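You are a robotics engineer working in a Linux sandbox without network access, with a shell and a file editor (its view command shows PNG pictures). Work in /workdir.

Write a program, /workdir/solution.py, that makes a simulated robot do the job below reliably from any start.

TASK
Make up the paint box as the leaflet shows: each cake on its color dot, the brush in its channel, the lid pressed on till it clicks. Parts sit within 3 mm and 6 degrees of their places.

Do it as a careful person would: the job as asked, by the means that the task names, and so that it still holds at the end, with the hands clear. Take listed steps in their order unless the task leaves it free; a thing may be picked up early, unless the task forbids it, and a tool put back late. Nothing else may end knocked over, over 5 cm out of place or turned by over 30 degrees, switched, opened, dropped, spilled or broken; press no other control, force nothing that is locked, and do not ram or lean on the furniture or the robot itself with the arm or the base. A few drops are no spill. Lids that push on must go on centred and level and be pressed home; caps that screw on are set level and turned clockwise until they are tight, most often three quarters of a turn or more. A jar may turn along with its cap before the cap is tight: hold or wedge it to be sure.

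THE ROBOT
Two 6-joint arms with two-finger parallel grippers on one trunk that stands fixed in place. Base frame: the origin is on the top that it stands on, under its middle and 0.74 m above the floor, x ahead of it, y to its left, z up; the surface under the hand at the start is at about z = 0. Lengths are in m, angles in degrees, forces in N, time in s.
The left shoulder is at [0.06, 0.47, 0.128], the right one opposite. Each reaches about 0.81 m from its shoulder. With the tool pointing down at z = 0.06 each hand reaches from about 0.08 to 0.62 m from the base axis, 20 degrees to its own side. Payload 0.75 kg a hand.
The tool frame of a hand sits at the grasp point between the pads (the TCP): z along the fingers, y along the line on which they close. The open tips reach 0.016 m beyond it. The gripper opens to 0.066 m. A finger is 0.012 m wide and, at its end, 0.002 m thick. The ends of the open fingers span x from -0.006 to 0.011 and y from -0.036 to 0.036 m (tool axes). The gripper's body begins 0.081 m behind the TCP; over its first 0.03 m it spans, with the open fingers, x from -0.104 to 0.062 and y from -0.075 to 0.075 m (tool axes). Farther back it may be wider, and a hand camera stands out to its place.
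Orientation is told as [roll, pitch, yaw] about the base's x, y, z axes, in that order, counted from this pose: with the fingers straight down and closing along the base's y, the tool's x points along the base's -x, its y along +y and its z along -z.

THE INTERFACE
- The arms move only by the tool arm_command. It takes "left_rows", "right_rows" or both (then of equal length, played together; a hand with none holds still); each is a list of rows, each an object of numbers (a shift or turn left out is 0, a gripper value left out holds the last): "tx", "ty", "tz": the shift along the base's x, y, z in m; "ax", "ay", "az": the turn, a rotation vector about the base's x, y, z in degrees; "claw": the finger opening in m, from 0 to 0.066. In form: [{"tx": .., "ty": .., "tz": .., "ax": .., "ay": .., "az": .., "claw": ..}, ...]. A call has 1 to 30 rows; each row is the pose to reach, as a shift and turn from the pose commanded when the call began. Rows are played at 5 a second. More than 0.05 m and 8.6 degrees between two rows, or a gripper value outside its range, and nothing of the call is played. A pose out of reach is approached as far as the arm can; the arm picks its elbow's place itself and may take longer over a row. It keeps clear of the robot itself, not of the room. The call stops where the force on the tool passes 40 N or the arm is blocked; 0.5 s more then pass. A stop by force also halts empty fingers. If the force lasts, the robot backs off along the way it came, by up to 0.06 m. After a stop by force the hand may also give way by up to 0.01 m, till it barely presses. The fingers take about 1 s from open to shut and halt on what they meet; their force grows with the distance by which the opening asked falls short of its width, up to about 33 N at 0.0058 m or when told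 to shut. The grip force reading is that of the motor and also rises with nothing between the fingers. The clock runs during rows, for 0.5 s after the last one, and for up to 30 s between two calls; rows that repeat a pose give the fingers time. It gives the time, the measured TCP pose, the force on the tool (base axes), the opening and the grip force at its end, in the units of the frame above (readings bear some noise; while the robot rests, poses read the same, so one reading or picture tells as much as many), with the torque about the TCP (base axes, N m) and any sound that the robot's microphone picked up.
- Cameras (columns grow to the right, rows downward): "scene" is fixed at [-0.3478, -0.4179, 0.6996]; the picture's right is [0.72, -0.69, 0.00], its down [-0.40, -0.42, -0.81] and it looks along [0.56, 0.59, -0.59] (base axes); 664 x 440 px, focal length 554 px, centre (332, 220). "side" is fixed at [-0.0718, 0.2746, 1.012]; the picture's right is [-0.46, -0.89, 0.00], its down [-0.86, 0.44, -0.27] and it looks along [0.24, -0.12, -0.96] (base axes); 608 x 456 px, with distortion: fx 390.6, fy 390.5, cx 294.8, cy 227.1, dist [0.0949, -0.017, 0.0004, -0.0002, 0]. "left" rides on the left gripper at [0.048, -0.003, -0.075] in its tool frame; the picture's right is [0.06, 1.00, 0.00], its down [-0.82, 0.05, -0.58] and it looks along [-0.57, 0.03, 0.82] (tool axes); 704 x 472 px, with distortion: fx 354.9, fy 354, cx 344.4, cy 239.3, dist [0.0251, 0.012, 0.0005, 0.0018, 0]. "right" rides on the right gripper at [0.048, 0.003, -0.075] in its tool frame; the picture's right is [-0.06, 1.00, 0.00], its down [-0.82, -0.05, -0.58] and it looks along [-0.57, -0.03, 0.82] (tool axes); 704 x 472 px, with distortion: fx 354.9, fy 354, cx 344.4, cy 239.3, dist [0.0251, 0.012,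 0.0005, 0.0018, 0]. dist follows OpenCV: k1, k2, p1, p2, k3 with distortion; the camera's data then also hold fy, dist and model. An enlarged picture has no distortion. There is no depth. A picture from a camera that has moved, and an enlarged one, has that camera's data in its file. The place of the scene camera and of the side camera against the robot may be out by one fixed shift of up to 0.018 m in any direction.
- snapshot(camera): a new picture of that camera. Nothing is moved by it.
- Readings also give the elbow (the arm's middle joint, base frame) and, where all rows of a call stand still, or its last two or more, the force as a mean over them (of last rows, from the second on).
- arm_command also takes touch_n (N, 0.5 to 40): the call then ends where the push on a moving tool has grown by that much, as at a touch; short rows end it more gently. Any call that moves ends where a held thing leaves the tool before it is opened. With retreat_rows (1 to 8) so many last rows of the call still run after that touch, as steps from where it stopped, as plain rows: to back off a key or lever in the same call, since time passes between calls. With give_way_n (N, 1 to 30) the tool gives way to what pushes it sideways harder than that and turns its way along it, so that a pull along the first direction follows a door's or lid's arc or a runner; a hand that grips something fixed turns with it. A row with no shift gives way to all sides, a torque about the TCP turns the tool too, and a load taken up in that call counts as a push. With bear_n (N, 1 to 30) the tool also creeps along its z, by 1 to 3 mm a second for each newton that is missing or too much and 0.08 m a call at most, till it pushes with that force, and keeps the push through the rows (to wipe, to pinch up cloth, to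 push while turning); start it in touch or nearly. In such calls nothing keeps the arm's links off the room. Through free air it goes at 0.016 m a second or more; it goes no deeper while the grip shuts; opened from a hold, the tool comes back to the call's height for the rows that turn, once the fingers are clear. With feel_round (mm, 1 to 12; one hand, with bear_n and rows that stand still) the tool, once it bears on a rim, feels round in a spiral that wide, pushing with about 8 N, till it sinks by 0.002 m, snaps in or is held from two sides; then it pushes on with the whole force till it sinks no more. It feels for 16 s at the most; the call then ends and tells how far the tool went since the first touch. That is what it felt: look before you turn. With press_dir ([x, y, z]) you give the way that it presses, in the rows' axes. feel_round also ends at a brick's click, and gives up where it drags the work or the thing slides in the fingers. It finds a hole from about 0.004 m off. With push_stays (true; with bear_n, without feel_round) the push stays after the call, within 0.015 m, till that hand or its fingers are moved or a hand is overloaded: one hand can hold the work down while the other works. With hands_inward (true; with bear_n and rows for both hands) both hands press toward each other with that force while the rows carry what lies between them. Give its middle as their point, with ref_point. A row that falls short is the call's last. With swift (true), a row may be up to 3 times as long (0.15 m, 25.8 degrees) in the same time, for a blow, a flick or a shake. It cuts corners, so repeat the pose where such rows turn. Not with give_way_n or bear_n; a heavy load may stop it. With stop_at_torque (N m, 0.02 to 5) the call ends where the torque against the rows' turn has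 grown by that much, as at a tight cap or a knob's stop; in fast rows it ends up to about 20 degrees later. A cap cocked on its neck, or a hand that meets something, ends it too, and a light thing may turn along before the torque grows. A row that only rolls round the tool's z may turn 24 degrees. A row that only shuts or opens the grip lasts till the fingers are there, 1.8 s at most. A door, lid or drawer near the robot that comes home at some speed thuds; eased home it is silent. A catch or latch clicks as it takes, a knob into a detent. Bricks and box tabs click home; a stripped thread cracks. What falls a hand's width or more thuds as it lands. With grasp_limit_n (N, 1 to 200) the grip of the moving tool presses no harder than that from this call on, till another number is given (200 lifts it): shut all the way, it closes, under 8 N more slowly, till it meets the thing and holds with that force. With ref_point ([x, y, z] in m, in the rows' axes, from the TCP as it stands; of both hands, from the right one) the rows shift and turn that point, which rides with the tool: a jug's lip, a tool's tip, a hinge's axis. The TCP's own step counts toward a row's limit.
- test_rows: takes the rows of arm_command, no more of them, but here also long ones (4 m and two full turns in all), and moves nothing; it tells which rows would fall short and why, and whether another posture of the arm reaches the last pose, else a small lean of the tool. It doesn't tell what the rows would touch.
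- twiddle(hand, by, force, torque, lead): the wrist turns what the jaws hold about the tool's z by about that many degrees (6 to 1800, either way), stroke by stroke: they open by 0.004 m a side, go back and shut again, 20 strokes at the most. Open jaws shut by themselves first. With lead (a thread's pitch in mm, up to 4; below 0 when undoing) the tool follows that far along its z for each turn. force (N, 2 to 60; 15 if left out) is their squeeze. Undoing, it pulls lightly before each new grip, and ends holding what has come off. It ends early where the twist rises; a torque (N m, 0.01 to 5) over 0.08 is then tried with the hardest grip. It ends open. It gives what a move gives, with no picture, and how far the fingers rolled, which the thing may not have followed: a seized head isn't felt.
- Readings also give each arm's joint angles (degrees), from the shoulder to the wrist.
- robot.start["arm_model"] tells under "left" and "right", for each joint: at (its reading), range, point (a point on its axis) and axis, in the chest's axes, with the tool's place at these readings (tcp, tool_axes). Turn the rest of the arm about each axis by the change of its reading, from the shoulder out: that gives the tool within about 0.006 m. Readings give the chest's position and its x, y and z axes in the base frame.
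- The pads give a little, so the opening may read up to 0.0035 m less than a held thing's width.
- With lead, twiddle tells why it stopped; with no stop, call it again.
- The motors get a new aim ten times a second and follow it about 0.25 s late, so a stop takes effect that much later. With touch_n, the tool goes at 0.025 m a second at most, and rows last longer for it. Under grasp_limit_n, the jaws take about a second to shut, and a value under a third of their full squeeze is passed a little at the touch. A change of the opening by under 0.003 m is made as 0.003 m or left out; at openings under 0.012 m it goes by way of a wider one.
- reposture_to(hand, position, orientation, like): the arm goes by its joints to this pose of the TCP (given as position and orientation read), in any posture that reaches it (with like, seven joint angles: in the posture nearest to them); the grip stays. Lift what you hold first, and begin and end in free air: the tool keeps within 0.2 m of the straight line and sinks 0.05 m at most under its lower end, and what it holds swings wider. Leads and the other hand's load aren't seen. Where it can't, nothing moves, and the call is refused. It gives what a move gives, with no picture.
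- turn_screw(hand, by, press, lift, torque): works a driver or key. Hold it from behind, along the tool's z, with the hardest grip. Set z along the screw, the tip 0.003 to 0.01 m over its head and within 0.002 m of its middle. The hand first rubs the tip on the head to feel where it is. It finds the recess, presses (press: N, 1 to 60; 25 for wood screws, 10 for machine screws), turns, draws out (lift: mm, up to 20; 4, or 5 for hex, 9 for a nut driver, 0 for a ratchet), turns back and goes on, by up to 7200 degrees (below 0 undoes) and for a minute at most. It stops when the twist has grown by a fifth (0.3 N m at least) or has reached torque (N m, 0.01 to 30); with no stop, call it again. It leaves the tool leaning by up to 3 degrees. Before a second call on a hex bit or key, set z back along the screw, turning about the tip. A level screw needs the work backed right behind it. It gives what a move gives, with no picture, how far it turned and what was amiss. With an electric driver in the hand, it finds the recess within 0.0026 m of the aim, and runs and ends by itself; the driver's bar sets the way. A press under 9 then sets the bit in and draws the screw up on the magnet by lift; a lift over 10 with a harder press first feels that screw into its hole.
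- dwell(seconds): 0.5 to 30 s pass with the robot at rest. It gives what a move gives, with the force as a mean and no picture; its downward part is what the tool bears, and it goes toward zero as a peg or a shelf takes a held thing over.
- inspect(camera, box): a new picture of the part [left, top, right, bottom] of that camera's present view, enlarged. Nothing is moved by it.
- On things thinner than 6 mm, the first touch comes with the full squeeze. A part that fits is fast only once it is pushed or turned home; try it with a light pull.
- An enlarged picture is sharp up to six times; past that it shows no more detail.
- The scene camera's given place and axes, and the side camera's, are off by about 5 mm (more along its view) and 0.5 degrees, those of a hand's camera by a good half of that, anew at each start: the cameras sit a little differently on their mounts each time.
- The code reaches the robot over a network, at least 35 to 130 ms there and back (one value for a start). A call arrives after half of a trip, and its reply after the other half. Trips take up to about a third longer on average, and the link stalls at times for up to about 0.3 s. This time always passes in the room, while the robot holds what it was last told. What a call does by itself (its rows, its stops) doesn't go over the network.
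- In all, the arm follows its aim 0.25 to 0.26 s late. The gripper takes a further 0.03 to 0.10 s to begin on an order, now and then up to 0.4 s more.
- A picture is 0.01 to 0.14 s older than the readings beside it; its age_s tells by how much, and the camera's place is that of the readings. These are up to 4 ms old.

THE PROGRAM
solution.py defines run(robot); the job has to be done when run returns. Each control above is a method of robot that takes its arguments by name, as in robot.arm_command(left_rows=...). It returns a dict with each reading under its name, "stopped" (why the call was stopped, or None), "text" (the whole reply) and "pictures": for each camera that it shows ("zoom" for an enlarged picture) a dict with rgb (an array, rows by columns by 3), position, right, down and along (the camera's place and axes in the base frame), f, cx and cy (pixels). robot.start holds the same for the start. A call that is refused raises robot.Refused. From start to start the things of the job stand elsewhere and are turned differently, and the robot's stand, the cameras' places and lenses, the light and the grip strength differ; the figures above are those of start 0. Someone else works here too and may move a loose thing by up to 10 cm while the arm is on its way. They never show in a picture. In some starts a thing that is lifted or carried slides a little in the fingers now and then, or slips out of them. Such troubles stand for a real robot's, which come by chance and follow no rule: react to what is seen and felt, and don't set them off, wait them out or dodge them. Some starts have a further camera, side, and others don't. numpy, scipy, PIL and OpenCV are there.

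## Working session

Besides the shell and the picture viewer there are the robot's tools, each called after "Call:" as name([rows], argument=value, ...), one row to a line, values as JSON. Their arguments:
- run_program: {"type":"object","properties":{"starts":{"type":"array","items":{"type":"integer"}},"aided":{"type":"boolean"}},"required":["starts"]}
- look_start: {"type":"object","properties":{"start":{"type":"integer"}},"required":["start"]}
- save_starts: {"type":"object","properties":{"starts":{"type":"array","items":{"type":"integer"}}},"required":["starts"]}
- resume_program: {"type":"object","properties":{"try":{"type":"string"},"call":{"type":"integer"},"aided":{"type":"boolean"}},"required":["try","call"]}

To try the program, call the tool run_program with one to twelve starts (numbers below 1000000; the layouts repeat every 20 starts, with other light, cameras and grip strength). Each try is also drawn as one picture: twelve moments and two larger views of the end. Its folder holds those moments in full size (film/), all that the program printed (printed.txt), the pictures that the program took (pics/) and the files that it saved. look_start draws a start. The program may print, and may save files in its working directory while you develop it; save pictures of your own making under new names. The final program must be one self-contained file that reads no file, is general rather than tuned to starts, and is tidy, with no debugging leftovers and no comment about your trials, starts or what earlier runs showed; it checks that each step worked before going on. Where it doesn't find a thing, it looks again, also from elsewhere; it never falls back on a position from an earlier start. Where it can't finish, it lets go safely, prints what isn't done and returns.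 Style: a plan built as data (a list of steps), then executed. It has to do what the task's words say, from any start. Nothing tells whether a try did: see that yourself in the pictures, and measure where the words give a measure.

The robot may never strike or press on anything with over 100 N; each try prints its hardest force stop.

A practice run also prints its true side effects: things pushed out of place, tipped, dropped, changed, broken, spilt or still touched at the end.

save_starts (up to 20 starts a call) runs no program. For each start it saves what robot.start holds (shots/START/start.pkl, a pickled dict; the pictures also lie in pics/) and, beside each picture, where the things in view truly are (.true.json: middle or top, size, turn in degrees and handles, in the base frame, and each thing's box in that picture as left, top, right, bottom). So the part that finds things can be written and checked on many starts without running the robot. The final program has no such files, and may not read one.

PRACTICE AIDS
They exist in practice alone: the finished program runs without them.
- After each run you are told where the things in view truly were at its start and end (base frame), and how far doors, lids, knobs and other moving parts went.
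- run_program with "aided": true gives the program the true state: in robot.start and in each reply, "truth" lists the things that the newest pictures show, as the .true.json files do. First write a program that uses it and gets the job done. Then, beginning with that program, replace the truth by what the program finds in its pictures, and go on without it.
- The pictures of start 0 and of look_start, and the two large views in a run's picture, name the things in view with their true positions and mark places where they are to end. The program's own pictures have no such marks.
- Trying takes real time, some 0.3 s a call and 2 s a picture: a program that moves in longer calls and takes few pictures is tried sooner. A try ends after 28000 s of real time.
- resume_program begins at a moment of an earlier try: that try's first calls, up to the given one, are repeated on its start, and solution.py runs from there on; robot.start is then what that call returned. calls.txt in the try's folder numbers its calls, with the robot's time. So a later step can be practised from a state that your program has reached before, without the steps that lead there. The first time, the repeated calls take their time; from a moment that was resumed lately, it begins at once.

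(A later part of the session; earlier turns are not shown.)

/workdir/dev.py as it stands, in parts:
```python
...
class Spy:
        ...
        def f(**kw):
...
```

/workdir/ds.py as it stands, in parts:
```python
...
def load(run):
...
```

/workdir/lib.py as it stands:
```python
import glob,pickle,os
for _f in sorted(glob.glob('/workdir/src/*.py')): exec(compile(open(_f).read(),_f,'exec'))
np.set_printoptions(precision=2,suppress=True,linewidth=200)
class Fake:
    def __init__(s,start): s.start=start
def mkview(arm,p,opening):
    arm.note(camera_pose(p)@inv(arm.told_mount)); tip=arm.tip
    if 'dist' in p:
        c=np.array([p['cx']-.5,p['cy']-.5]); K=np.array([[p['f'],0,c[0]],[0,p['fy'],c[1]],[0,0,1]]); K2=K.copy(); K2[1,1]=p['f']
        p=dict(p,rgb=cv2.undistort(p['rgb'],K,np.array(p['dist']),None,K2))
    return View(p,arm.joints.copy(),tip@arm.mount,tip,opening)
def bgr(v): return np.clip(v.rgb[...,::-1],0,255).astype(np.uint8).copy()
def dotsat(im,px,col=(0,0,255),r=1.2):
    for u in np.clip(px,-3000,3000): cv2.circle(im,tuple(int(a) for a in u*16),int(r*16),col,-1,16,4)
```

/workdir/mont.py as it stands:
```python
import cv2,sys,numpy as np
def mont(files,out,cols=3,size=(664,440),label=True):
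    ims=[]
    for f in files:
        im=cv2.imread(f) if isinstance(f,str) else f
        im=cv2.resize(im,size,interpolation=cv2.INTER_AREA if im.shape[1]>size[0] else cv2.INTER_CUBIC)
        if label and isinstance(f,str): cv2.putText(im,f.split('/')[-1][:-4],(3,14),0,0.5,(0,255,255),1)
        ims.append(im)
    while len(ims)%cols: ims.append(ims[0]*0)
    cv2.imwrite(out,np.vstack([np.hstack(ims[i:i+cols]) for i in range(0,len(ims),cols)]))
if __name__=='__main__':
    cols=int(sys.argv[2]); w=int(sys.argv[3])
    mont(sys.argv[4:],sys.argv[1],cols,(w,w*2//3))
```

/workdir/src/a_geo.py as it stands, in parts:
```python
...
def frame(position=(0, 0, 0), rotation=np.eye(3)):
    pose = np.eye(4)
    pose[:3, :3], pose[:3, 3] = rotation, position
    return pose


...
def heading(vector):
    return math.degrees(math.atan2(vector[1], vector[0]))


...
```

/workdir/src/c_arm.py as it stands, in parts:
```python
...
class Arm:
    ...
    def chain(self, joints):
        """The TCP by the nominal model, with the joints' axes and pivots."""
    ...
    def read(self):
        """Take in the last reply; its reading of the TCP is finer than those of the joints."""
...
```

Call:
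run_program(starts=[50,51,52,53,54,55,56,57,58,59], aided=true)

```text
start 50: the program ran to its end; ended at 996 s after 879 calls; force stops 0; side effects: none; picture: runs/022_start50/film.png
truly, at the start (base frame, m): paint cake middle [0.222, 0.279, 0.012], turned -8.0 degrees; paint cake middle [0.329, -0.32, 0.016], turned -107.0 degrees; paint cake middle [0.415, 0.213, 0.012], turned 38.0 degrees; paint cake middle [0.196, -0.168, 0.016], turned 111.0 degrees; paint cake middle [0.397, -0.335, 0.014], turned -22.0 degrees; paint cake middle [0.329, 0.153, 0.016], turned 15.0 degrees; paint cake middle [0.331, -0.273, 0.016], turned 83.0 degrees; paint cake middle [0.195, 0.127, 0.016], turned -95.0 degrees; paint cake middle [0.337, -0.205, 0.016], turned 49.0 degrees; paint cake middle [0.172, 0.182, 0.007], turned 168.0 degrees; paint cake middle [0.294, 0.291, 0.007], turned -25.0 degrees; paint brush middle [0.202, -0.03, 0.022], turned -90.0 degrees; paint case lid middle [0.363, -0.03, 0.018], turned -90.0 degrees; paint case middle [0.272, -0.03, 0.013], turned -90.0 degrees; paint kit board middle [0.297, -0.03, 0.011], turned -90.0 degrees; paint box leaflet middle [0.569, -0.111, 0.133], turned -97.0 degrees
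truly, at the end (base frame, m): paint cake middle [0.276, 0.086, 0.019], turned -89.0 degrees; paint cake middle [0.276, 0.062, 0.019], turned 92.0 degrees; paint cake middle [0.277, 0.038, 0.019], turned 92.0 degrees; paint cake middle [0.277, 0.014, 0.019], turned 92.0 degrees; paint cake middle [0.278, -0.01, 0.019], turned -88.0 degrees; paint cake middle [0.279, -0.034, 0.019], turned 92.0 degrees; paint cake middle [0.28, -0.058, 0.019], turned 91.0 degrees; paint cake middle [0.28, -0.082, 0.019], turned -89.0 degrees; paint cake middle [0.281, -0.106, 0.019], turned 92.0 degrees; paint cake middle [0.281, -0.13, 0.019], turned -89.0 degrees; paint cake middle [0.282, -0.154, 0.019], turned 92.0 degrees; paint brush middle [0.256, -0.035, 0.017], turned -88.0 degrees; paint case lid middle [0.272, -0.034, 0.021], turned -88.0 degrees; day cup middle [0.28, -0.403, 0.015], turned -90.0 degrees; day cup middle [0.21, -0.424, 0.015], turned -90.0 degrees; timer battery middle [0.36, -0.417, 0.029], turned -90.0 degrees
Trying to put the pink cake on its dot: the right hand can't reach [ 381. -336.   27.]
Done: the cakes and the brush are in, and the lid has clicked shut.

start 51: the program ran to its end; ended at 1037 s after 954 calls; force stops 0; side effects: none; picture: runs/022_start51/film.png
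truly, at the start (base frame, m): paint cake middle [0.139, 0.238, 0.007], turned 148.0 degrees; paint cake middle [0.293, -0.317, 0.016], turned -172.0 degrees; paint cake middle [0.17, 0.159, 0.011], turned 79.0 degrees; paint cake middle [0.188, -0.265, 0.016], turned 132.0 degrees; paint cake middle [0.176, -0.339, 0.007], turned 3.0 degrees; paint cake middle [0.415, 0.201, 0.013], turned -107.0 degrees; paint cake middle [0.244, -0.272, 0.016], turned -81.0 degrees; paint cake middle [0.397, 0.278, 0.012], turned 130.0 degrees; paint cake middle [0.337, -0.342, 0.012], turned 35.0 degrees; paint cake middle [0.334, 0.16, 0.016], turned 150.0 degrees; paint cake middle [0.173, 0.111, 0.011], turned 98.0 degrees; paint brush middle [0.202, -0.03, 0.022], turned -90.0 degrees; paint case lid middle [0.363, -0.03, 0.018], turned -90.0 degrees; paint kit board middle [0.297, -0.03, 0.011], turned -90.0 degrees; paint case middle [0.272, -0.03, 0.013], turned -90.0 degrees; paint box leaflet middle [0.589, 0.003, 0.133], turned -89.0 degrees
truly, at the end (base frame, m): paint cake middle [0.274, 0.089, 0.019], turned 91.0 degrees; paint cake middle [0.274, 0.065, 0.019], turned 91.0 degrees; paint cake middle [0.274, 0.041, 0.019], turned 91.0 degrees; paint cake middle [0.275, 0.017, 0.019], turned -89.0 degrees; paint cake middle [0.275, -0.007, 0.019], turned 91.0 degrees; paint cake middle [0.275, -0.031, 0.019], turned -89.0 degrees; paint cake middle [0.276, -0.056, 0.019], turned 91.0 degrees; paint cake middle [0.276, -0.08, 0.019], turned 91.0 degrees; paint cake middle [0.276, -0.103, 0.019], turned 91.0 degrees; paint cake middle [0.276, -0.127, 0.019], turned -89.0 degrees; paint cake middle [0.277, -0.152, 0.019], turned -89.0 degrees; paint brush middle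 [0.252, -0.034, 0.017], turned -89.0 degrees; paint case lid middle [0.268, -0.032, 0.021], turned -89.0 degrees; day cup middle [0.28, -0.403, 0.015], turned -90.0 degrees; day cup middle [0.21, -0.424, 0.015], turned -90.0 degrees; timer battery middle [0.36, -0.417, 0.029], turned -90.0 degrees
Trying to put the orange cake on its dot: the left hand was stopped: out of reach
Trying to put the black cake on its dot: the left hand was stopped: out of reach
Trying to put the black cake on its dot: the left hand was stopped: out of reach
Trying to put the brown cake on its dot: the brown cake wasn't at its place any more
Done: the cakes and the brush are in, and the lid has clicked shut.

start 52: the program ran to its end; ended at 972 s after 813 calls; force stops 0; side effects: none; picture: runs/022_start52/film.png
truly, at the start (base frame, m): paint cake middle [0.275, 0.342, 0.007], turned -2.0 degrees; paint cake middle [0.358, -0.317, 0.016], turned -86.0 degrees; paint cake middle [0.175, 0.2, 0.007], turned -176.0 degrees; paint cake middle [0.238, -0.254, 0.016], turned 27.0 degrees; paint cake middle [0.165, -0.201, 0.01], turned 95.0 degrees; paint cake middle [0.398, 0.283, 0.011], turned -68.0 degrees; paint cake middle [0.218, -0.321, 0.016], turned 95.0 degrees; paint cake middle [0.312, 0.247, 0.016], turned -83.0 degrees; paint cake middle [0.376, -0.271, 0.016], turned 10.0 degrees; paint cake middle [0.24, 0.178, 0.016], turned -174.0 degrees; paint cake middle [0.36, 0.198, 0.016], turned -112.0 degrees; paint brush middle [0.202, -0.03, 0.022], turned -90.0 degrees; paint case lid middle [0.363, -0.03, 0.018], turned -90.0 degrees; paint case middle [0.272, -0.03, 0.013], turned -90.0 degrees; paint kit board middle [0.297, -0.03, 0.011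], turned -90.0 degrees; timer battery middle [0.36, -0.417, 0.029], turned -90.0 degrees
truly, at the end (base frame, m): paint cake middle [0.278, 0.086, 0.019], turned -90.0 degrees; paint cake middle [0.278, 0.063, 0.019], turned -90.0 degrees; paint cake middle [0.278, 0.038, 0.019], turned 90.0 degrees; paint cake middle [0.278, 0.015, 0.019], turned 90.0 degrees; paint cake middle [0.277, -0.01, 0.019], turned -90.0 degrees; paint cake middle [0.277, -0.034, 0.019], turned 90.0 degrees; paint cake middle [0.278, -0.057, 0.019], turned -90.0 degrees; paint cake middle [0.277, -0.082, 0.019], turned 90.0 degrees; paint cake middle [0.277, -0.106, 0.019], turned -90.0 degrees; paint cake middle [0.277, -0.13, 0.019], turned -90.0 degrees; paint cake middle [0.277, -0.154, 0.019], turned -90.0 degrees; paint brush middle [0.254, -0.035, 0.017], turned -90.0 degrees; paint case lid middle [0.271, -0.034, 0.021], turned -90.0 degrees; day cup middle [0.28, -0.403, 0.015], turned -90.0 degrees; day cup middle [0.21, -0.424, 0.015], turned -90.0 degrees; timer battery middle [0.36, -0.417, 0.029], turned -90.0 degrees
Done: the cakes and the brush are in, and the lid has clicked shut.

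start 53: the program ran to its end; ended at 1040 s after 952 calls; force stops 0; side effects: none; picture: runs/022_start53/film.png
truly, at the start (base frame, m): paint cake middle [0.229, 0.245, 0.016], turned 5.0 degrees; paint cake middle [0.383, -0.334, 0.014], turned 169.0 degrees; paint cake middle [0.381, 0.281, 0.012], turned 122.0 degrees; paint cake middle [0.166, -0.181, 0.01], turned 73.0 degrees; paint cake middle [0.321, -0.344, 0.01], turned -71.0 degrees; paint cake middle [0.327, 0.284, 0.007], turned 96.0 degrees; paint cake middle [0.242, -0.343, 0.012], turned 155.0 degrees; paint cake middle [0.295, 0.185, 0.016], turned 54.0 degrees; paint cake middle [0.318, -0.252, 0.016], turned 86.0 degrees; paint cake middle [0.388, 0.231, 0.016], turned -73.0 degrees; paint cake middle [0.315, 0.132, 0.016], turned 103.0 degrees; paint brush middle [0.202, -0.03, 0.022], turned -90.0 degrees; paint case lid middle [0.363, -0.03, 0.018], turned -90.0 degrees; paint case middle [0.272, -0.03, 0.013], turned -90.0 degrees; paint kit board middle [0.297, -0.03, 0.011], turned -90.0 degrees; paint box leaflet middle [0.569, -0.106, 0.133], turned -85.0 degrees
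truly, at the end (base frame, m): paint cake middle [0.277, 0.081, 0.019], turned -89.0 degrees; paint cake middle [0.277, 0.058, 0.019], turned -90.0 degrees; paint cake middle [0.278, 0.034, 0.019], turned -90.0 degrees; paint cake middle [0.278, 0.01, 0.019], turned 90.0 degrees; paint cake middle [0.278, -0.015, 0.019], turned 91.0 degrees; paint cake middle [0.278, -0.039, 0.019], turned -90.0 degrees; paint cake middle [0.278, -0.063, 0.019], turned -90.0 degrees; paint cake middle [0.278, -0.087, 0.019], turned 90.0 degrees; paint cake middle [0.278, -0.111, 0.019], turned 91.0 degrees; paint cake middle [0.278, -0.135, 0.019], turned -90.0 degrees; paint cake middle [0.278, -0.159, 0.019], turned -90.0 degrees; paint brush middle [0.255, -0.04, 0.017], turned -90.0 degrees; paint case lid middle [0.271, -0.039, 0.021], turned -90.0 degrees; day cup middle [0.21, -0.424, 0.015], turned -90.0 degrees; day cup middle [0.28, -0.403, 0.015], turned -90.0 degrees; timer battery middle [0.36, -0.417, 0.029], turned -90.0 degrees
Trying to put the red cake on its dot: the red cake wasn't at its place any more
Done: the cakes and the brush are in, and the lid has clicked shut.

start 54: the program ran to its end; ended at 1025 s after 919 calls; force stops 0; side effects: none; picture: runs/022_start54/film.png
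truly, at the start (base frame, m): paint cake middle [0.195, 0.306, 0.016], turned -175.0 degrees; paint cake middle [0.27, -0.175, 0.016], turned 18.0 degrees; paint cake middle [0.253, 0.221, 0.016], turned 28.0 degrees; paint cake middle [0.342, -0.166, 0.016], turned 119.0 degrees; paint cake middle [0.319, -0.257, 0.016], turned 41.0 degrees; paint cake middle [0.207, 0.144, 0.016], turned -74.0 degrees; paint cake middle [0.383, -0.227, 0.016], turned 81.0 degrees; paint cake middle [0.42, 0.287, 0.011], turned -90.0 degrees; paint cake middle [0.429, -0.271, 0.01], turned -154.0 degrees; paint cake middle [0.203, -0.125, 0.016], turned -83.0 degrees; paint cake middle [0.172, 0.201, 0.011], turned -134.0 degrees; paint brush middle [0.202, 0.02, 0.022], turned -90.0 degrees; paint case lid middle [0.363, 0.02, 0.018], turned -90.0 degrees; paint kit board middle [0.297, 0.02, 0.011], turned -90.0 degrees; paint case middle [0.272, 0.02, 0.013], turned -90.0 degrees; paint box leaflet middle [0.589, 0.061, 0.133], turned -96.0 degrees
truly, at the end (base frame, m): paint cake middle [0.281, 0.143, 0.019], turned 92.0 degrees; paint cake middle [0.282, 0.118, 0.019], turned -88.0 degrees; paint cake middle [0.283, 0.095, 0.019], turned -88.0 degrees; paint cake middle [0.283, 0.071, 0.019], turned 92.0 degrees; paint cake middle [0.284, 0.047, 0.019], turned -88.0 degrees; paint cake middle [0.285, 0.023, 0.019], turned -88.0 degrees; paint cake middle [0.286, -0.001, 0.019], turned -88.0 degrees; paint cake middle [0.287, -0.025, 0.019], turned 92.0 degrees; paint cake middle [0.288, -0.049, 0.019], turned 92.0 degrees; paint cake middle [0.289, -0.073, 0.019], turned 92.0 degrees; paint cake middle [0.29, -0.097, 0.019], turned -88.0 degrees; paint brush middle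 [0.262, 0.021, 0.017], turned -88.0 degrees; paint case lid middle [0.279, 0.023, 0.021], turned -88.0 degrees; day cup middle [0.21, -0.374, 0.015], turned -90.0 degrees; day cup middle [0.28, -0.353, 0.015], turned -90.0 degrees; day cup middle [0.21, -0.447, 0.015], turned -90.0 degrees
Trying to put the green cake on its dot: the fingers closed to 0 mm on the green cake
Trying to lay the brush in its channel: the left hand was stopped: out of reach
Trying to lay the brush in its channel: the fingers closed to 0 mm on the brush
Trying to lay the brush in its channel: the fingers closed to 0 mm on the brush
Done: the cakes and the brush are in, and the lid has clicked shut.

start 55: the program ran to its end; ended at 981 s after 823 calls; force stops 0; side effects: none; picture: runs/022_start55/film.png
truly, at the start (base frame, m): paint cake middle [0.112, 0.312, 0.007], turned 86.0 degrees; paint cake middle [0.314, -0.264, 0.016], turned -125.0 degrees; paint cake middle [0.342, 0.284, 0.007], turned -104.0 degrees; paint cake middle [0.394, -0.323, 0.016], turned -31.0 degrees; paint cake middle [0.209, -0.165, 0.016], turned -37.0 degrees; paint cake middle [0.309, 0.141, 0.016], turned -1.0 degrees; paint cake middle [0.36, -0.199, 0.016], turned 101.0 degrees; paint cake middle [0.237, 0.165, 0.016], turned 101.0 degrees; paint cake middle [0.183, -0.285, 0.014], turned -145.0 degrees; paint cake middle [0.288, 0.255, 0.016], turned 96.0 degrees; paint cake middle [0.334, 0.217, 0.016], turned 92.0 degrees; paint brush middle [0.202, -0.03, 0.022], turned -90.0 degrees; paint case lid middle [0.363, -0.03, 0.018], turned -90.0 degrees; paint box leaflet middle [0.558, 0.073, 0.133], turned -93.0 degrees; paint case middle [0.272, -0.03, 0.013],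 turned -90.0 degrees; paint kit board middle [0.297, -0.03, 0.011], turned -90.0 degrees
truly, at the end (base frame, m): paint cake middle [0.275, 0.088, 0.019], turned -89.0 degrees; paint cake middle [0.276, 0.064, 0.019], turned 91.0 degrees; paint cake middle [0.276, 0.04, 0.019], turned 91.0 degrees; paint cake middle [0.277, 0.016, 0.019], turned 91.0 degrees; paint cake middle [0.277, -0.008, 0.019], turned 92.0 degrees; paint cake middle [0.278, -0.032, 0.019], turned -89.0 degrees; paint cake middle [0.278, -0.056, 0.019], turned -88.0 degrees; paint cake middle [0.279, -0.08, 0.019], turned -89.0 degrees; paint cake middle [0.28, -0.104, 0.019], turned -89.0 degrees; paint cake middle [0.28, -0.128, 0.019], turned -89.0 degrees; paint cake middle [0.281, -0.152, 0.019], turned -89.0 degrees; paint brush middle [0.254, -0.034, 0.017], turned -89.0 degrees; paint case lid middle [0.271, -0.032, 0.021], turned -89.0 degrees; day cup middle [0.21, -0.424, 0.015], turned -90.0 degrees; day cup middle [0.28, -0.403, 0.015], turned -90.0 degrees; timer battery middle [0.36, -0.417, 0.029], turned -90.0 degrees
Trying to put the purple cake on its dot: the purple cake wasn't at its place any more
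Done: the cakes and the brush are in, and the lid has clicked shut.

start 56: the program ran to its end; ended at 1119 s after 978 calls; force stops 0; side effects: none; picture: runs/022_start56/film.png
truly, at the start (base frame, m): paint cake middle [0.154, 0.323, 0.007], turned 52.0 degrees; paint cake middle [0.42, -0.266, 0.012], turned -57.0 degrees; paint cake middle [0.329, 0.274, 0.014], turned -30.0 degrees; paint cake middle [0.172, -0.246, 0.007], turned 3.0 degrees; paint cake middle [0.328, -0.206, 0.016], turned -56.0 degrees; paint cake middle [0.221, 0.206, 0.016], turned -143.0 degrees; paint cake middle [0.345, -0.336, 0.013], turned 47.0 degrees; paint cake middle [0.349, 0.213, 0.016], turned -158.0 degrees; paint cake middle [0.169, -0.332, 0.007], turned 42.0 degrees; paint cake middle [0.173, 0.151, 0.011], turned 127.0 degrees; paint cake middle [0.403, 0.256, 0.016], turned -118.0 degrees; paint brush middle [0.202, -0.03, 0.022], turned -90.0 degrees; paint case lid middle [0.363, -0.03, 0.018], turned -90.0 degrees; paint kit board middle [0.297, -0.03, 0.011], turned -90.0 degrees; paint case middle [0.272, -0.03, 0.013], turned -90.0 degrees; paint box leaflet middle [0.592, -0.026, 0.133], turned -87.0 degrees
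truly, at the end (base frame, m): paint cake middle [0.27, 0.081, 0.019], turned 90.0 degrees; paint cake middle [0.27, 0.057, 0.019], turned 90.0 degrees; paint cake middle [0.271, 0.033, 0.019], turned -90.0 degrees; paint cake middle [0.271, 0.009, 0.019], turned 90.0 degrees; paint cake middle [0.271, -0.015, 0.019], turned 90.0 degrees; paint cake middle [0.271, -0.039, 0.019], turned -90.0 degrees; paint cake middle [0.271, -0.063, 0.019], turned -90.0 degrees; paint cake middle [0.271, -0.087, 0.019], turned 90.0 degrees; paint cake middle [0.271, -0.111, 0.019], turned 90.0 degrees; paint cake middle [0.271, -0.135, 0.019], turned -90.0 degrees; paint cake middle [0.271, -0.159, 0.019], turned 90.0 degrees; paint brush middle [0.247, -0.04, 0.017], turned -90.0 degrees; paint case lid middle [0.305, -0.035, 0.025], turned -90.0 degrees; day cup middle [0.28, -0.403, 0.015], turned -90.0 degrees; day cup middle [0.21, -0.424, 0.015], turned -90.0 degrees; timer battery middle [0.36, -0.417, 0.029], turned -90.0 degrees
Trying to put the black cake on its dot: the left hand was stopped: stopped in row 9 (left hand): the held thing left the tool; the commanded pose is now the measured one
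Trying to put the brown cake on its dot: the left hand was stopped: out of reach
Trying to put the brown cake on its dot: the left hand was stopped: out of reach
Trying to press the lid on till it clicks: the right hand was stopped: stopped in row 7 (right hand): the held thing left the tool; the commanded pose is now the measured one
Trying to press the lid on till it clicks: neither hand can bring the lid to the case
Trying to press the lid on till it clicks: the lid wasn't at its place any more
Trying to press the lid on till it clicks: the lid wasn't at its place any more
Trying to press the lid on till it clicks: the lid wasn't at its place any more
Trying to press the lid on till it clicks: the lid wasn't at its place any more
Trying to press the lid on till it clicks: neither hand can bring the lid to the case
Trying to press the lid on till it clicks: the lid wasn't at its place any more
Not done: press the lid on till it clicks

start 57: the program ran to its end; ended at 968 s after 842 calls; force stops 0; side effects: none; picture: runs/022_start57/film.png
truly, at the start (base frame, m): paint cake middle [0.203, 0.285, 0.011], turned -43.0 degrees; paint cake middle [0.277, -0.26, 0.016], turned 103.0 degrees; paint cake middle [0.298, 0.137, 0.016], turned 6.0 degrees; paint cake middle [0.388, -0.343, 0.011], turned 133.0 degrees; paint cake middle [0.36, -0.257, 0.016], turned -31.0 degrees; paint cake middle [0.404, 0.281, 0.007], turned 86.0 degrees; paint cake middle [0.201, -0.219, 0.016], turned -122.0 degrees; paint cake middle [0.419, 0.232, 0.012], turned -132.0 degrees; paint cake middle [0.177, -0.322, 0.01], turned 4.0 degrees; paint cake middle [0.209, 0.131, 0.016], turned 32.0 degrees; paint cake middle [0.35, 0.241, 0.016], turned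 -115.0 degrees; paint brush middle [0.202, -0.03, 0.022], turned -90.0 degrees; paint case lid middle [0.363, -0.03, 0.018], turned -90.0 degrees; paint kit board middle [0.297, -0.03, 0.011], turned -90.0 degrees; paint case middle [0.272, -0.03, 0.013], turned -90.0 degrees; paint box leaflet middle [0.578, -0.024, 0.133], turned -83.0 degrees
truly, at the end (base frame, m): paint cake middle [0.275, 0.084, 0.019], turned -90.0 degrees; paint cake middle [0.275, 0.06, 0.019], turned 90.0 degrees; paint cake middle [0.275, 0.036, 0.019], turned -90.0 degrees; paint cake middle [0.275, 0.011, 0.019], turned 90.0 degrees; paint cake middle [0.275, -0.012, 0.019], turned -89.0 degrees; paint cake middle [0.275, -0.037, 0.019], turned -90.0 degrees; paint cake middle [0.262, -0.078, 0.032], turned 107.0 degrees; paint cake middle [0.275, -0.084, 0.019], turned -90.0 degrees; paint cake middle [0.275, -0.109, 0.019], turned 90.0 degrees; paint cake middle [0.275, -0.132, 0.019], turned 90.0 degrees; paint cake middle [0.275, -0.157, 0.019], turned -90.0 degrees; paint brush middle [0.252, -0.036, 0.017], turned -90.0 degrees; paint case lid middle [0.363, -0.03, 0.018], turned -90.0 degrees; day cup middle [0.21, -0.424, 0.015], turned -90.0 degrees; day cup middle [0.28, -0.403, 0.015], turned -90.0 degrees; timer battery middle [0.36, -0.417, 0.029], turned -90.0 degrees
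Trying to have every cake on its dot: the blue cake wasn't at its place any more
Trying to have every cake on its dot: the blue cake wasn't at its place any more
Trying to have every cake on its dot: the blue cake wasn't at its place any more
Not done: have every cake on its dot; press the lid on till it clicks

start 58: the program ran to its end; ended at 927 s after 873 calls; force stops 0; side effects: none; picture: runs/022_start58/film.png
truly, at the start (base frame, m): paint cake middle [0.247, 0.332, 0.016], turned 150.0 degrees; paint cake middle [0.389, -0.183, 0.016], turned -86.0 degrees; paint cake middle [0.332, 0.361, 0.016], turned 138.0 degrees; paint cake middle [0.316, -0.158, 0.016], turned 103.0 degrees; paint cake middle [0.184, -0.112, 0.015], turned 120.0 degrees; paint cake middle [0.312, 0.312, 0.016], turned -174.0 degrees; paint cake middle [0.212, -0.244, 0.01], turned 109.0 degrees; paint cake middle [0.362, 0.26, 0.016], turned -86.0 degrees; paint cake middle [0.268, -0.249, 0.007], turned -81.0 degrees; paint cake middle [0.296, 0.243, 0.016], turned 163.0 degrees; paint cake middle [0.237, 0.275, 0.016], turned -28.0 degrees; paint brush middle [0.202, 0.07, 0.022], turned -90.0 degrees; paint case lid middle [0.363, 0.07, 0.018], turned -90.0 degrees; paint box leaflet middle [0.536, -0.04, 0.133], turned -92.0 degrees; paint case middle [0.272, 0.07, 0.013], turned -90.0 degrees; paint kit board middle [0.297, 0.07, 0.011], turned -90.0 degrees
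truly, at the end (base frame, m): paint cake middle [0.276, 0.2, 0.019], turned 90.0 degrees; paint cake middle [0.277, 0.176, 0.019], turned -89.0 degrees; paint cake middle [0.277, 0.152, 0.019], turned 91.0 degrees; paint cake middle [0.277, 0.128, 0.019], turned 91.0 degrees; paint cake middle [0.278, 0.104, 0.019], turned -89.0 degrees; paint cake middle [0.278, 0.08, 0.019], turned 90.0 degrees; paint cake middle [0.278, 0.056, 0.019], turned 90.0 degrees; paint cake middle [0.278, 0.032, 0.019], turned -89.0 degrees; paint cake middle [0.279, 0.008, 0.019], turned 91.0 degrees; paint cake middle [0.279, -0.016, 0.019], turned 91.0 degrees; paint cake middle [0.279, -0.04, 0.019], turned 91.0 degrees; paint brush middle [0.254, 0.08, 0.017], turned -89.0 degrees; paint case lid middle [0.271, 0.08, 0.021], turned -89.0 degrees; day cup middle [0.21, -0.397, 0.015], turned -90.0 degrees; day cup middle [0.21, -0.324, 0.015], turned -90.0 degrees; day cup middle [0.28, -0.375, 0.015], turned -90.0 degrees
Trying to put the red cake on its dot: the left hand was stopped: out of reach
Trying to put the blue cake on its dot: the blue cake wasn't at its place any more
Done: the cakes and the brush are in, and the lid has clicked shut.

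start 59: the program ran to its end; ended at 953 s after 873 calls; force stops 0; side effects: none; picture: runs/022_start59/film.png
truly, at the start (base frame, m): paint cake middle [0.18, 0.235, 0.013], turned 96.0 degrees; paint cake middle [0.178, -0.343, 0.007], turned 17.0 degrees; paint cake middle [0.306, 0.281, 0.012], turned 132.0 degrees; paint cake middle [0.247, -0.263, 0.016], turned 79.0 degrees; paint cake middle [0.386, -0.334, 0.014], turned -35.0 degrees; paint cake middle [0.355, 0.203, 0.016], turned -121.0 degrees; paint cake middle [0.324, -0.262, 0.016], turned -61.0 degrees; paint cake middle [0.283, 0.157, 0.016], turned -96.0 degrees; paint cake middle [0.183, -0.176, 0.014], turned -131.0 degrees; paint cake middle [0.285, 0.202, 0.016], turned -50.0 degrees; paint cake middle [0.4, 0.26, 0.016], turned 180.0 degrees; paint brush middle [0.202, -0.03, 0.022], turned -90.0 degrees; paint case lid middle [0.363, -0.03, 0.018], turned -90.0 degrees; paint kit board middle [0.297, -0.03, 0.011], turned -90.0 degrees; paint case middle [0.272, -0.03, 0.013], turned -90.0 degrees; paint box leaflet middle [0.557, -0.103, 0.133], turned -95.0 degrees
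truly, at the end (base frame, m): paint cake middle [0.277, 0.088, 0.019], turned 90.0 degrees; paint cake middle [0.277, 0.065, 0.019], turned -90.0 degrees; paint cake middle [0.278, 0.04, 0.019], turned 90.0 degrees; paint cake middle [0.277, 0.016, 0.019], turned 90.0 degrees; paint cake middle [0.277, -0.008, 0.019], turned -90.0 degrees; paint cake middle [0.277, -0.032, 0.019], turned 90.0 degrees; paint cake middle [0.277, -0.056, 0.019], turned 90.0 degrees; paint cake middle [0.277, -0.079, 0.019], turned -90.0 degrees; paint cake middle [0.277, -0.104, 0.019], turned 90.0 degrees; paint cake middle [0.277, -0.128, 0.019], turned 90.0 degrees; paint cake middle [0.277, -0.152, 0.019], turned 90.0 degrees; paint brush middle [0.254, -0.032, 0.017], turned -90.0 degrees; paint case lid middle [0.271, -0.032, 0.021], turned -90.0 degrees; day cup middle [0.28, -0.403, 0.015], turned -90.0 degrees; day cup middle [0.21, -0.424, 0.015], turned -90.0 degrees; timer battery middle [0.36, -0.417, 0.029], turned -90.0 degrees
Done: the cakes and the brush are in, and the lid has clicked shut.
```

```bash
cd /workdir && echo == 57; awk '/STEP lay the brush/{f=1} f' runs/022_start57/log.txt | grep -v "test_rows\|shows.*True" | cut -c1-150 | head -40; echo == 56;  awk '/STEP press the lid/{f=1} f' runs/022_start56/log.txt | grep -v "test_rows" | cut -c1-150 | head -34
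```

```text
== 57
 720|121 STEP lay the brush in its channel
 724|122   find case [-0.20 0.29 0.15 0.00 0.00 0.07] 1.00
 728|123   find brush [203.32 -30.67 21.02 -0.01 0.00 0.57] 1.00
 732|124   refit brush [-0.37 0.68 0.91 0.18 0.00 0.02] 1.00
 732|124   refit brush [-0.02 -0.16 0.55 -0.31 -0.00 -0.01] 0.96
 736|124   grasp off [-0.06 0.87 0.31 0.99 -0.10 -0.21] lean 0.14 reach 443.39
 737|124   held 8.10
 739|125   grip brush [0.30 -0.10 -0.46 0.00 0.12 0.05] 0.95 8.10
 743|126   grip brush [-0.11 -0.12 0.44 0.00 -0.24 -0.00] 0.90 8.10
 743|126   case [0.44 -0.00 -0.13 0.00 0.00 -0.05] 1.00
 743|126   hover [0.52 1.67 0.21 -1.27 0.27 0.04]
 747|126   over [-0.34 -0.61 -0.50 -0.77 0.15 0.17]
 753|127   find case [-0.89 -0.37 0.25 0.00 0.00 -0.12] 0.95
 753|127 BRUSH [0.57 -0.07 -0.00 -0.00 -0.00 0.01] 0.90
 753|127 SAVED
 753|127 STEP have every cake on its dot
 757|128   find case [0.45 0.36 0.05 0.00 0.00 -0.05] 0.94
 757|128   shows blue [-0.30 0.44 -0.00 -0.00 -0.00 -0.17] 0.58 [226.90 0.32 0.54] False
 757|128   doubt blue
 761|129   case [-0.14 -0.11 -0.27 0.00 0.00 -0.04] 0.86
 765|130   case [0.20 -0.38 0.02 0.00 0.00 -0.04] 0.66
 765|130   SEATED? blue [0.12 1.34 -0.30 12.18 0.26 -0.03] 0.70
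 765|130   shows teal [-0.45 -0.38 0.00 -0.00 0.00 0.67] 0.55 [224.36 0.75 0.85] False
 765|130   doubt teal
 769|131   case [0.08 0.28 -0.12 0.00 0.00 0.06] 0.82
 773|132   case [-0.49 0.22 0.09 0.00 0.00 0.15] 0.64
 773|132   SEATED? teal [-0.73 0.94 1.80 6.22 3.00 0.11] 0.69
 773|132 blue right [276.97 -59.89 18.10]
 781|134 TROUBLE have every cake on its dot the blue cake wasn't at its place any more
 785|135   find case [0.26 -0.27 0.12 0.00 0.00 -0.13] 0.80
 789|136   find case [-0.26 0.08 0.04 0.00 0.00 0.01] 0.80
 789|136 blue right [266.42 -78.65 23.81]
 802|139 TROUBLE have every cake on its dot the blue cake wasn't at its place any more
 807|140   find case [0.28 -0.38 0.21 0.00 0.00 0.02] 0.79
 811|141   find case [-0.03 -0.01 -0.05 0.00 0.00 -0.06] 0.81
 811|141 blue right [260.20 -76.00 24.70]
 834|146 TROUBLE have every cake on its dot the blue cake wasn't at its place any more
 840|147   find case [-0.23 0.28 -0.33 0.00 0.00 0.04] 0.79
 842|147 END time 968.00
== 56
 813|136 STEP press the lid on till it clicks
 817|137   find case [0.22 -0.06 -0.09 0.00 0.00 -0.02] 0.95
 821|138   find lid [347.84 -35.07 26.31 -0.14 -0.60 -1.53] 0.95
 825|139   refit lid [0.37 0.10 0.53 0.61 0.22 -0.07] 1.00
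 825|139   refit lid [-0.25 -0.37 -0.74 -0.35 -0.31 0.12] 0.92
 829|139   grasp off [0.53 0.03 0.19 0.91 -0.58 -0.11] lean 0.70 reach 521.49
 830|139   held 57.40
 832|140   grip lid [0.15 -0.12 -0.41 0.08 0.01 0.24] 0.99 57.40
 834|140    [arm_command] stopped in row 7 (right hand): the held thing left the tool; the commanded pose is now the measured one
 834|140 TROUBLE press the lid on till it clicks the right hand was stopped: stopped in row 7 (right hand): the held thing left the tool; the commande
 840|141   find case [-0.16 -0.02 0.05 0.00 0.00 -0.01] 0.97
 844|142   find case [-0.13 -0.34 0.14 0.00 0.00 -0.03] 0.94
 848|143   find lid [297.03 -31.54 22.92 0.66 12.53 -1.33] 0.89
 850|143 TROUBLE press the lid on till it clicks neither hand can bring the lid to the case
 856|144   find case [0.20 0.16 -0.12 0.00 0.00 0.00] 0.96
 860|145   find case [0.05 -0.17 0.03 0.00 0.00 -0.02] 0.95
 864|146   find lid [293.66 -35.12 25.48 0.23 11.79 -1.54] 0.85
 870|147   refit lid [-0.96 0.22 -0.21 -0.71 -0.02 -0.09] 0.42
 870|147 TROUBLE press the lid on till it clicks the lid wasn't at its place any more
 877|148   find case [-0.18 0.33 -0.01 0.00 0.00 0.01] 0.95
 881|149   find case [0.23 0.41 -0.02 0.00 0.00 -0.01] 0.96
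 885|150   find lid [294.02 -34.32 25.33 0.27 12.01 -1.49] 0.84
 891|151   refit lid [-1.35 -0.36 0.34 -0.60 0.03 -0.09] 0.44
 891|151 TROUBLE press the lid on till it clicks the lid wasn't at its place any more
 898|152   find case [-0.21 -0.48 -0.05 0.00 0.00 0.01] 0.95
 902|153   find case [0.22 0.12 -0.03 0.00 0.00 0.08] 0.96
 906|154   find lid [293.87 -34.32 25.42 0.30 12.08 -1.58] 0.84
 912|155   refit lid [-1.71 0.45 0.85 -0.64 0.01 -0.04] 0.44
 912|155 TROUBLE press the lid on till it clicks the lid wasn't at its place any more
 919|156   find case [-0.25 0.14 0.11 0.00 0.00 -0.02] 0.94
 923|157   find case [0.24 -0.08 0.07 0.00 0.00 -0.08] 0.95
 927|158   find lid [293.94 -34.56 25.27 0.30 11.94 -1.53] 0.84
 933|159   refit lid [-1.31 0.23 0.62 -0.65 0.01 -0.07] 0.43
 933|159 TROUBLE press the lid on till it clicks the lid wasn't at its place any more
```

```bash
cd /workdir && for s in 51 54 56 58; do echo == $s; grep -v test_rows runs/022_start$s/log.txt | grep -B2 "out of reach, app" | cut -c1-190; done; echo; awk '/STEP lay the brush/{f=1} /BRUSH/{exit} f' runs/022_start54/log.txt | grep -v "test_rows\|shows.*True" | cut -c1-130 | tail -28;  grep -B4 "green cake" runs/022_start54/log.txt | tail -5| cut -c1-130
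```

```text
== 51
 191| 43   grasp off [-0.18 0.68 0.23 -0.86 0.02 0.01] lean 10.40 reach 328.94
 192| 43   held 29.80
 193| 43    [arm_command] left hand out of reach, approached as far as the arm can: row 3 (row 3: the arm would meet the robot's body; short by 0.007 m and 0.0 degrees)
--
 284| 58   see black [173.11 112.15 10.97] tilt 17.76 score 0.88
 314| 59   see black [173.18 112.17 11.00] tilt 19.37 score 0.92
 315| 59    [arm_command] left hand out of reach, approached as far as the arm can: row 2 (row 2: the arm would meet the robot's body; short by 0.013 m and 1.0 degrees)
 315| 59 TROUBLE put the black cake on its dot the left hand was stopped: out of reach
 316| 59    [arm_command] left hand out of reach, approached as far as the arm can: row 1 (row 1: the arm would meet the robot's body; short by 0.018 m and 1.0 degrees)
 317| 59    [arm_command] left hand out of reach, approached as far as the arm can: row 1 (row 1: the arm would meet the robot's body; short by 0.016 m and 1.0 degrees)
--
 363| 62   grasp off [0.05 0.16 0.11 -1.07 -0.52 0.11] lean 9.23 reach 374.77
 364| 62   held 19.00
 365| 62    [arm_command] left hand out of reach, approached as far as the arm can: row 1 (row 1: the arm would meet the robot's body; short by 0.004 m and 0.0 degrees)
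 365| 62 TROUBLE put the black cake on its dot the left hand was stopped: out of reach
 367| 62    [arm_command] left hand out of reach, approached as far as the arm can: row 1 (row 1: the arm would meet the robot's body; short by 0.02 m and 1.0 degrees)
 368| 62    [arm_command] left hand out of reach, approached as far as the arm can: row 1 (row 1: the arm would meet the robot's body; short by 0.02 m and 1.0 degrees)
== 54
 756|125   hover [0.69 1.05 -2.33 1.53 0.45 0.34]
 760|125   over [-0.15 -0.55 -0.08 0.33 0.39 -0.09]
 762|125    [arm_command] left hand out of reach, approached as far as the arm can: row 1 (row 1: the arm would meet the robot's body; short by 0.016 m and 1.0 degrees)
 762|125 TROUBLE lay the brush in its channel the left hand was stopped: out of reach
 763|125    [arm_command] left hand out of reach, approached as far as the arm can: row 1 (row 1: the arm would meet the robot's body; short by 0.019 m and 1.0 degrees)
 764|125    [arm_command] left hand out of reach, approached as far as the arm can: row 1 (row 1: the arm would meet the robot's body; short by 0.02 m and 1.0 degrees)
== 56
 395| 72   see brown [162.51 151.16 10.92] tilt 13.84 score 0.79
 407| 73   see brown [162.12 150.50 11.40] tilt 16.84 score 0.77
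 408| 73    [arm_command] left hand out of reach, approached as far as the arm can: row 2 (row 2: the arm would meet the robot's body; short by 0.013 m and 5.0 degrees)
--
 441| 76   grasp off [0.44 -0.31 -0.12 -1.21 -0.38 -0.14] lean 12.04 reach 335.30
 442| 76   held 30.80
 443| 76    [arm_command] left hand out of reach, approached as far as the arm can: row 1 (row 1: the arm would meet the robot's body; short by 0.008 m and 1.0 degrees)
 443| 76 TROUBLE put the brown cake on its dot the left hand was stopped: out of reach
 445| 76    [arm_command] left hand out of reach, approached as far as the arm can: row 1 (row 1: the arm would meet the robot's body; short by 0.021 m and 1.0 degrees)
 446| 76    [arm_command] left hand out of reach, approached as far as the arm can: row 1 (row 1: the arm would meet the robot's body; short by 0.021 m and 1.0 degrees)
== 58
 278| 56   see red [202.67 -62.57 14.97] tilt 0.10 score 1.03
 282| 57   see red [201.65 -63.20 15.20] tilt 0.18 score 1.04
 283| 57    [arm_command] left hand out of reach, approached as far as the arm can: row 1 (row 1: the arm would meet the robot's body; short by 0.014 m and 1.0 degrees)

 772|127   find case [-0.05 0.47 0.01 0.00 0.00 0.03] 1.00
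 776|128   find brush [259.17 27.22 18.81 0.08 0.00 3.81] 0.64
 780|129   refit brush [-0.25 0.24 -0.45 0.03 0.00 -0.39] 1.00
 780|129   refit brush [0.03 -0.01 0.26 -0.11 -0.00 0.08] 0.78
 788|129   grasp off [-0.58 1.06 -8.52 -0.21 -0.07 0.12] lean 0.01 reach 504.02
 789|129   held 0.00
 790|129 TROUBLE lay the brush in its channel the fingers closed to 0 mm on the brush
 796|130   find case [-0.09 -0.64 -0.02 0.00 0.00 0.03] 1.00
 800|131   find case [-0.22 0.19 0.05 0.00 0.00 -0.09] 1.00
 804|132   find brush [258.68 27.14 19.31 -0.05 -0.00 3.65] 0.65
 809|133   refit brush [-0.18 0.86 -0.40 0.28 0.02 -0.30] 1.00
 809|133   refit brush [0.07 -0.89 -0.43 0.24 0.02 0.13] 0.83
 819|133   grasp off [-0.77 0.97 -9.63 -0.27 -0.45 -0.23] lean 11.53 reach 504.73
 820|133   held 0.00
 821|133 TROUBLE lay the brush in its channel the fingers closed to 0 mm on the brush
 827|134   find case [4.73 0.73 -0.11 0.00 0.00 0.24] 1.00
 831|135   find case [0.08 -0.14 0.08 0.00 0.00 0.02] 0.99
 835|136   find brush [225.68 34.39 13.52 -0.22 0.01 -4.00] 1.00
 839|137   refit brush [-0.08 0.21 0.30 0.06 -0.00 0.08] 1.00
 839|137   refit brush [0.05 -0.07 -0.25 -0.31 0.02 -0.10] 1.00
 844|137   grasp off [-0.56 -0.68 0.40 -0.86 0.02 -0.21] lean 0.47 reach 484.18
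 845|137   held 8.20
 847|138   grip brush [0.86 -0.00 -0.89 0.01 0.51 -0.31] 1.00 8.20
 851|139   grip brush [-0.11 0.01 0.40 -0.00 -0.34 -0.01] 1.00 8.20
 851|139   case [0.17 0.23 0.01 0.00 0.00 -0.03] 0.79
 851|139   hover [-0.95 -0.63 -1.29 1.37 0.38 0.25]
 854|139   over [0.39 0.41 -0.72 0.63 -0.17 0.05]
 860|140   find case [-0.21 -0.17 0.09 0.00 0.00 0.08] 0.99
 383| 75   see green [440.52 -263.39 10.21] tilt 89.75 score 0.94
 416| 76   see green [440.16 -263.35 10.91] tilt 89.70 score 0.98
 420| 76   grasp off [-0.20 -0.19 -1.05 0.43 -0.64 -0.09] lean 45.66 reach 432.62
 421| 76   held 0.00
 422| 76 TROUBLE put the green cake on its dot the fingers closed to 0 mm on the green cake
```

```bash
cd /workdir && cat > t.py <<'E'
exec(open('ds.py').read())
for s,n0,n1 in ((54,754,765),(58,281,284),(51,188,194)):
    d,arms=load('runs/022_start%d'%s)
    for m in d['moves']:
        if n0<=m['n']<=n1:
            a=arms[m['h']]; f=lambda q:(lambda T:np.r_[T[:3,3],(T@frame((0,0,-200)))[:3,3],heading(T[:3,0])])(a.chain(q)[0]).round(0)
            print(s,m['n'],'aim0',f(m['aim0']),'end',f(m['path'][-1]+m['lead0']),'got',f(m['q1']),m['cut'])
E
python3 t.py; sed -n '760,766p' runs/022_start54/calls.txt | cut -c1-250;  sed -n '278,284p' runs/022_start58/calls.txt | cut -c1-200
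```

```text
54 754 aim0 [198. -16.  70. 187. -12. 269.  94.] end [241. -15.  73. 170.  -7. 260.  93.] got [241. -12.  67. 175.  -6. 256.  93.] None
54 755 aim0 [241. -15.  73. 170.  -7. 260.  93.] end [241. -14.  57. 168.  -4. 243.  94.] got [240. -11.  54. 172.  -3. 242.  93.] None
54 757 aim0 [241. -14.  57. 168.  -4. 243.  94.] end [242. -13.  57. 168.  -4. 243.  94.] got [240. -10.  54. 172.  -3. 241.  94.] None
54 758 aim0 [242. -13.  57. 168.  -4. 243.  94.] end [242. -13.  43. 169.  -7. 229.  94.] got [240.  -9.  41. 173.  -5. 229.  94.] None
54 759 aim0 [242. -14.  44. 169.  -7. 230.  94.] end [242. -13.  38. 169.  -7. 224.  94.] got [240. -10.  36. 172.  -6. 224.  94.] None
54 760 aim0 [242. -15.  39. 169.  -8. 225.  94.] end [241. -13.  36. 169.  -8. 222.  94.] got [240. -10.  34. 173.  -6. 223.  94.] None
54 762 aim0 [242. -14.  37. 169.  -8. 223.  94.] end [242. -13.  68. 171. -10. 255.  94.] got [240.  -9.  36. 172.  -6. 224.  94.] out of reach
54 763 aim0 [241. -12.  37. 168.  -7. 223.  94.] end [242. -12.  70. 168.  -7. 256.  94.] got [240.  -9.  37. 172.  -6. 225.  94.] out of reach
54 764 aim0 [241. -12.  38. 168.  -8. 224.  94.] end [231. -12.  68. 158.  -9. 254.  94.] got [240.  -9.  37. 172.  -7. 225.  94.] out of reach
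58 281 aim0 [202. -53.  98. 191.   4. 289. 179.] end [202. -81.  76. 190. -71. 276.  91.] got [200. -77.  67. 193. -72. 267.  91.] None
58 283 aim0 [202. -81.  76. 190. -71. 276.  91.] end [200. -83.  55. 182. -71. 254.  91.] got [199. -78.  52. 189. -71. 251.  91.] out of reach
58 284 aim0 [202. -82.  61. 186. -71. 260.  91.] end [202. -81.  77. 186. -70. 277.  92.] got [198. -77.  64. 188. -73. 263.  92.] None
51 188 aim0 [165. 161.  59. 135. 164. 257.  77.] end [170. 157.  37. 133. 165. 234.  77.] got [167. 161.  42. 136. 168. 240.  77.] None
51 189 aim0 [170. 157.  37. 133. 165. 234.  77.] end [172. 157.  38. 133. 165. 234.  77.] got [169. 161.  43. 136. 167. 240.  77.] None
51 190 aim0 [172. 157.  38. 133. 165. 234.  77.] end [172. 157.  26. 134. 161. 222.  77.] got [170. 162.  30. 137. 163. 228.  77.] None
51 191 aim0 [172. 157.  26. 134. 161. 222.  77.] end [172. 155.  22. 134. 160. 219.  77.] got [170. 160.  26. 138. 162. 223.  77.] None
51 193 aim0 [172. 156.  22. 134. 160. 218.  77.] end [168. 156.  69. 130. 165. 265.  77.] got [164. 159.  67. 132. 165. 264.  77.] out of reach
760 842.7 s arm_command
761 844.1 s arm_command
762 844.9 s arm_command
763 845.7 s arm_command
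764 846.5 s arm_command
765 846.6 s test_rows
766 846.7 s test_rows
278 320.6 s inspect
279 321.1 s test_rows
280 321.2 s test_rows
281 325.4 s arm_command
282 325.4 s inspect
283 326.8 s arm_command
284 328.2 s arm_command
```

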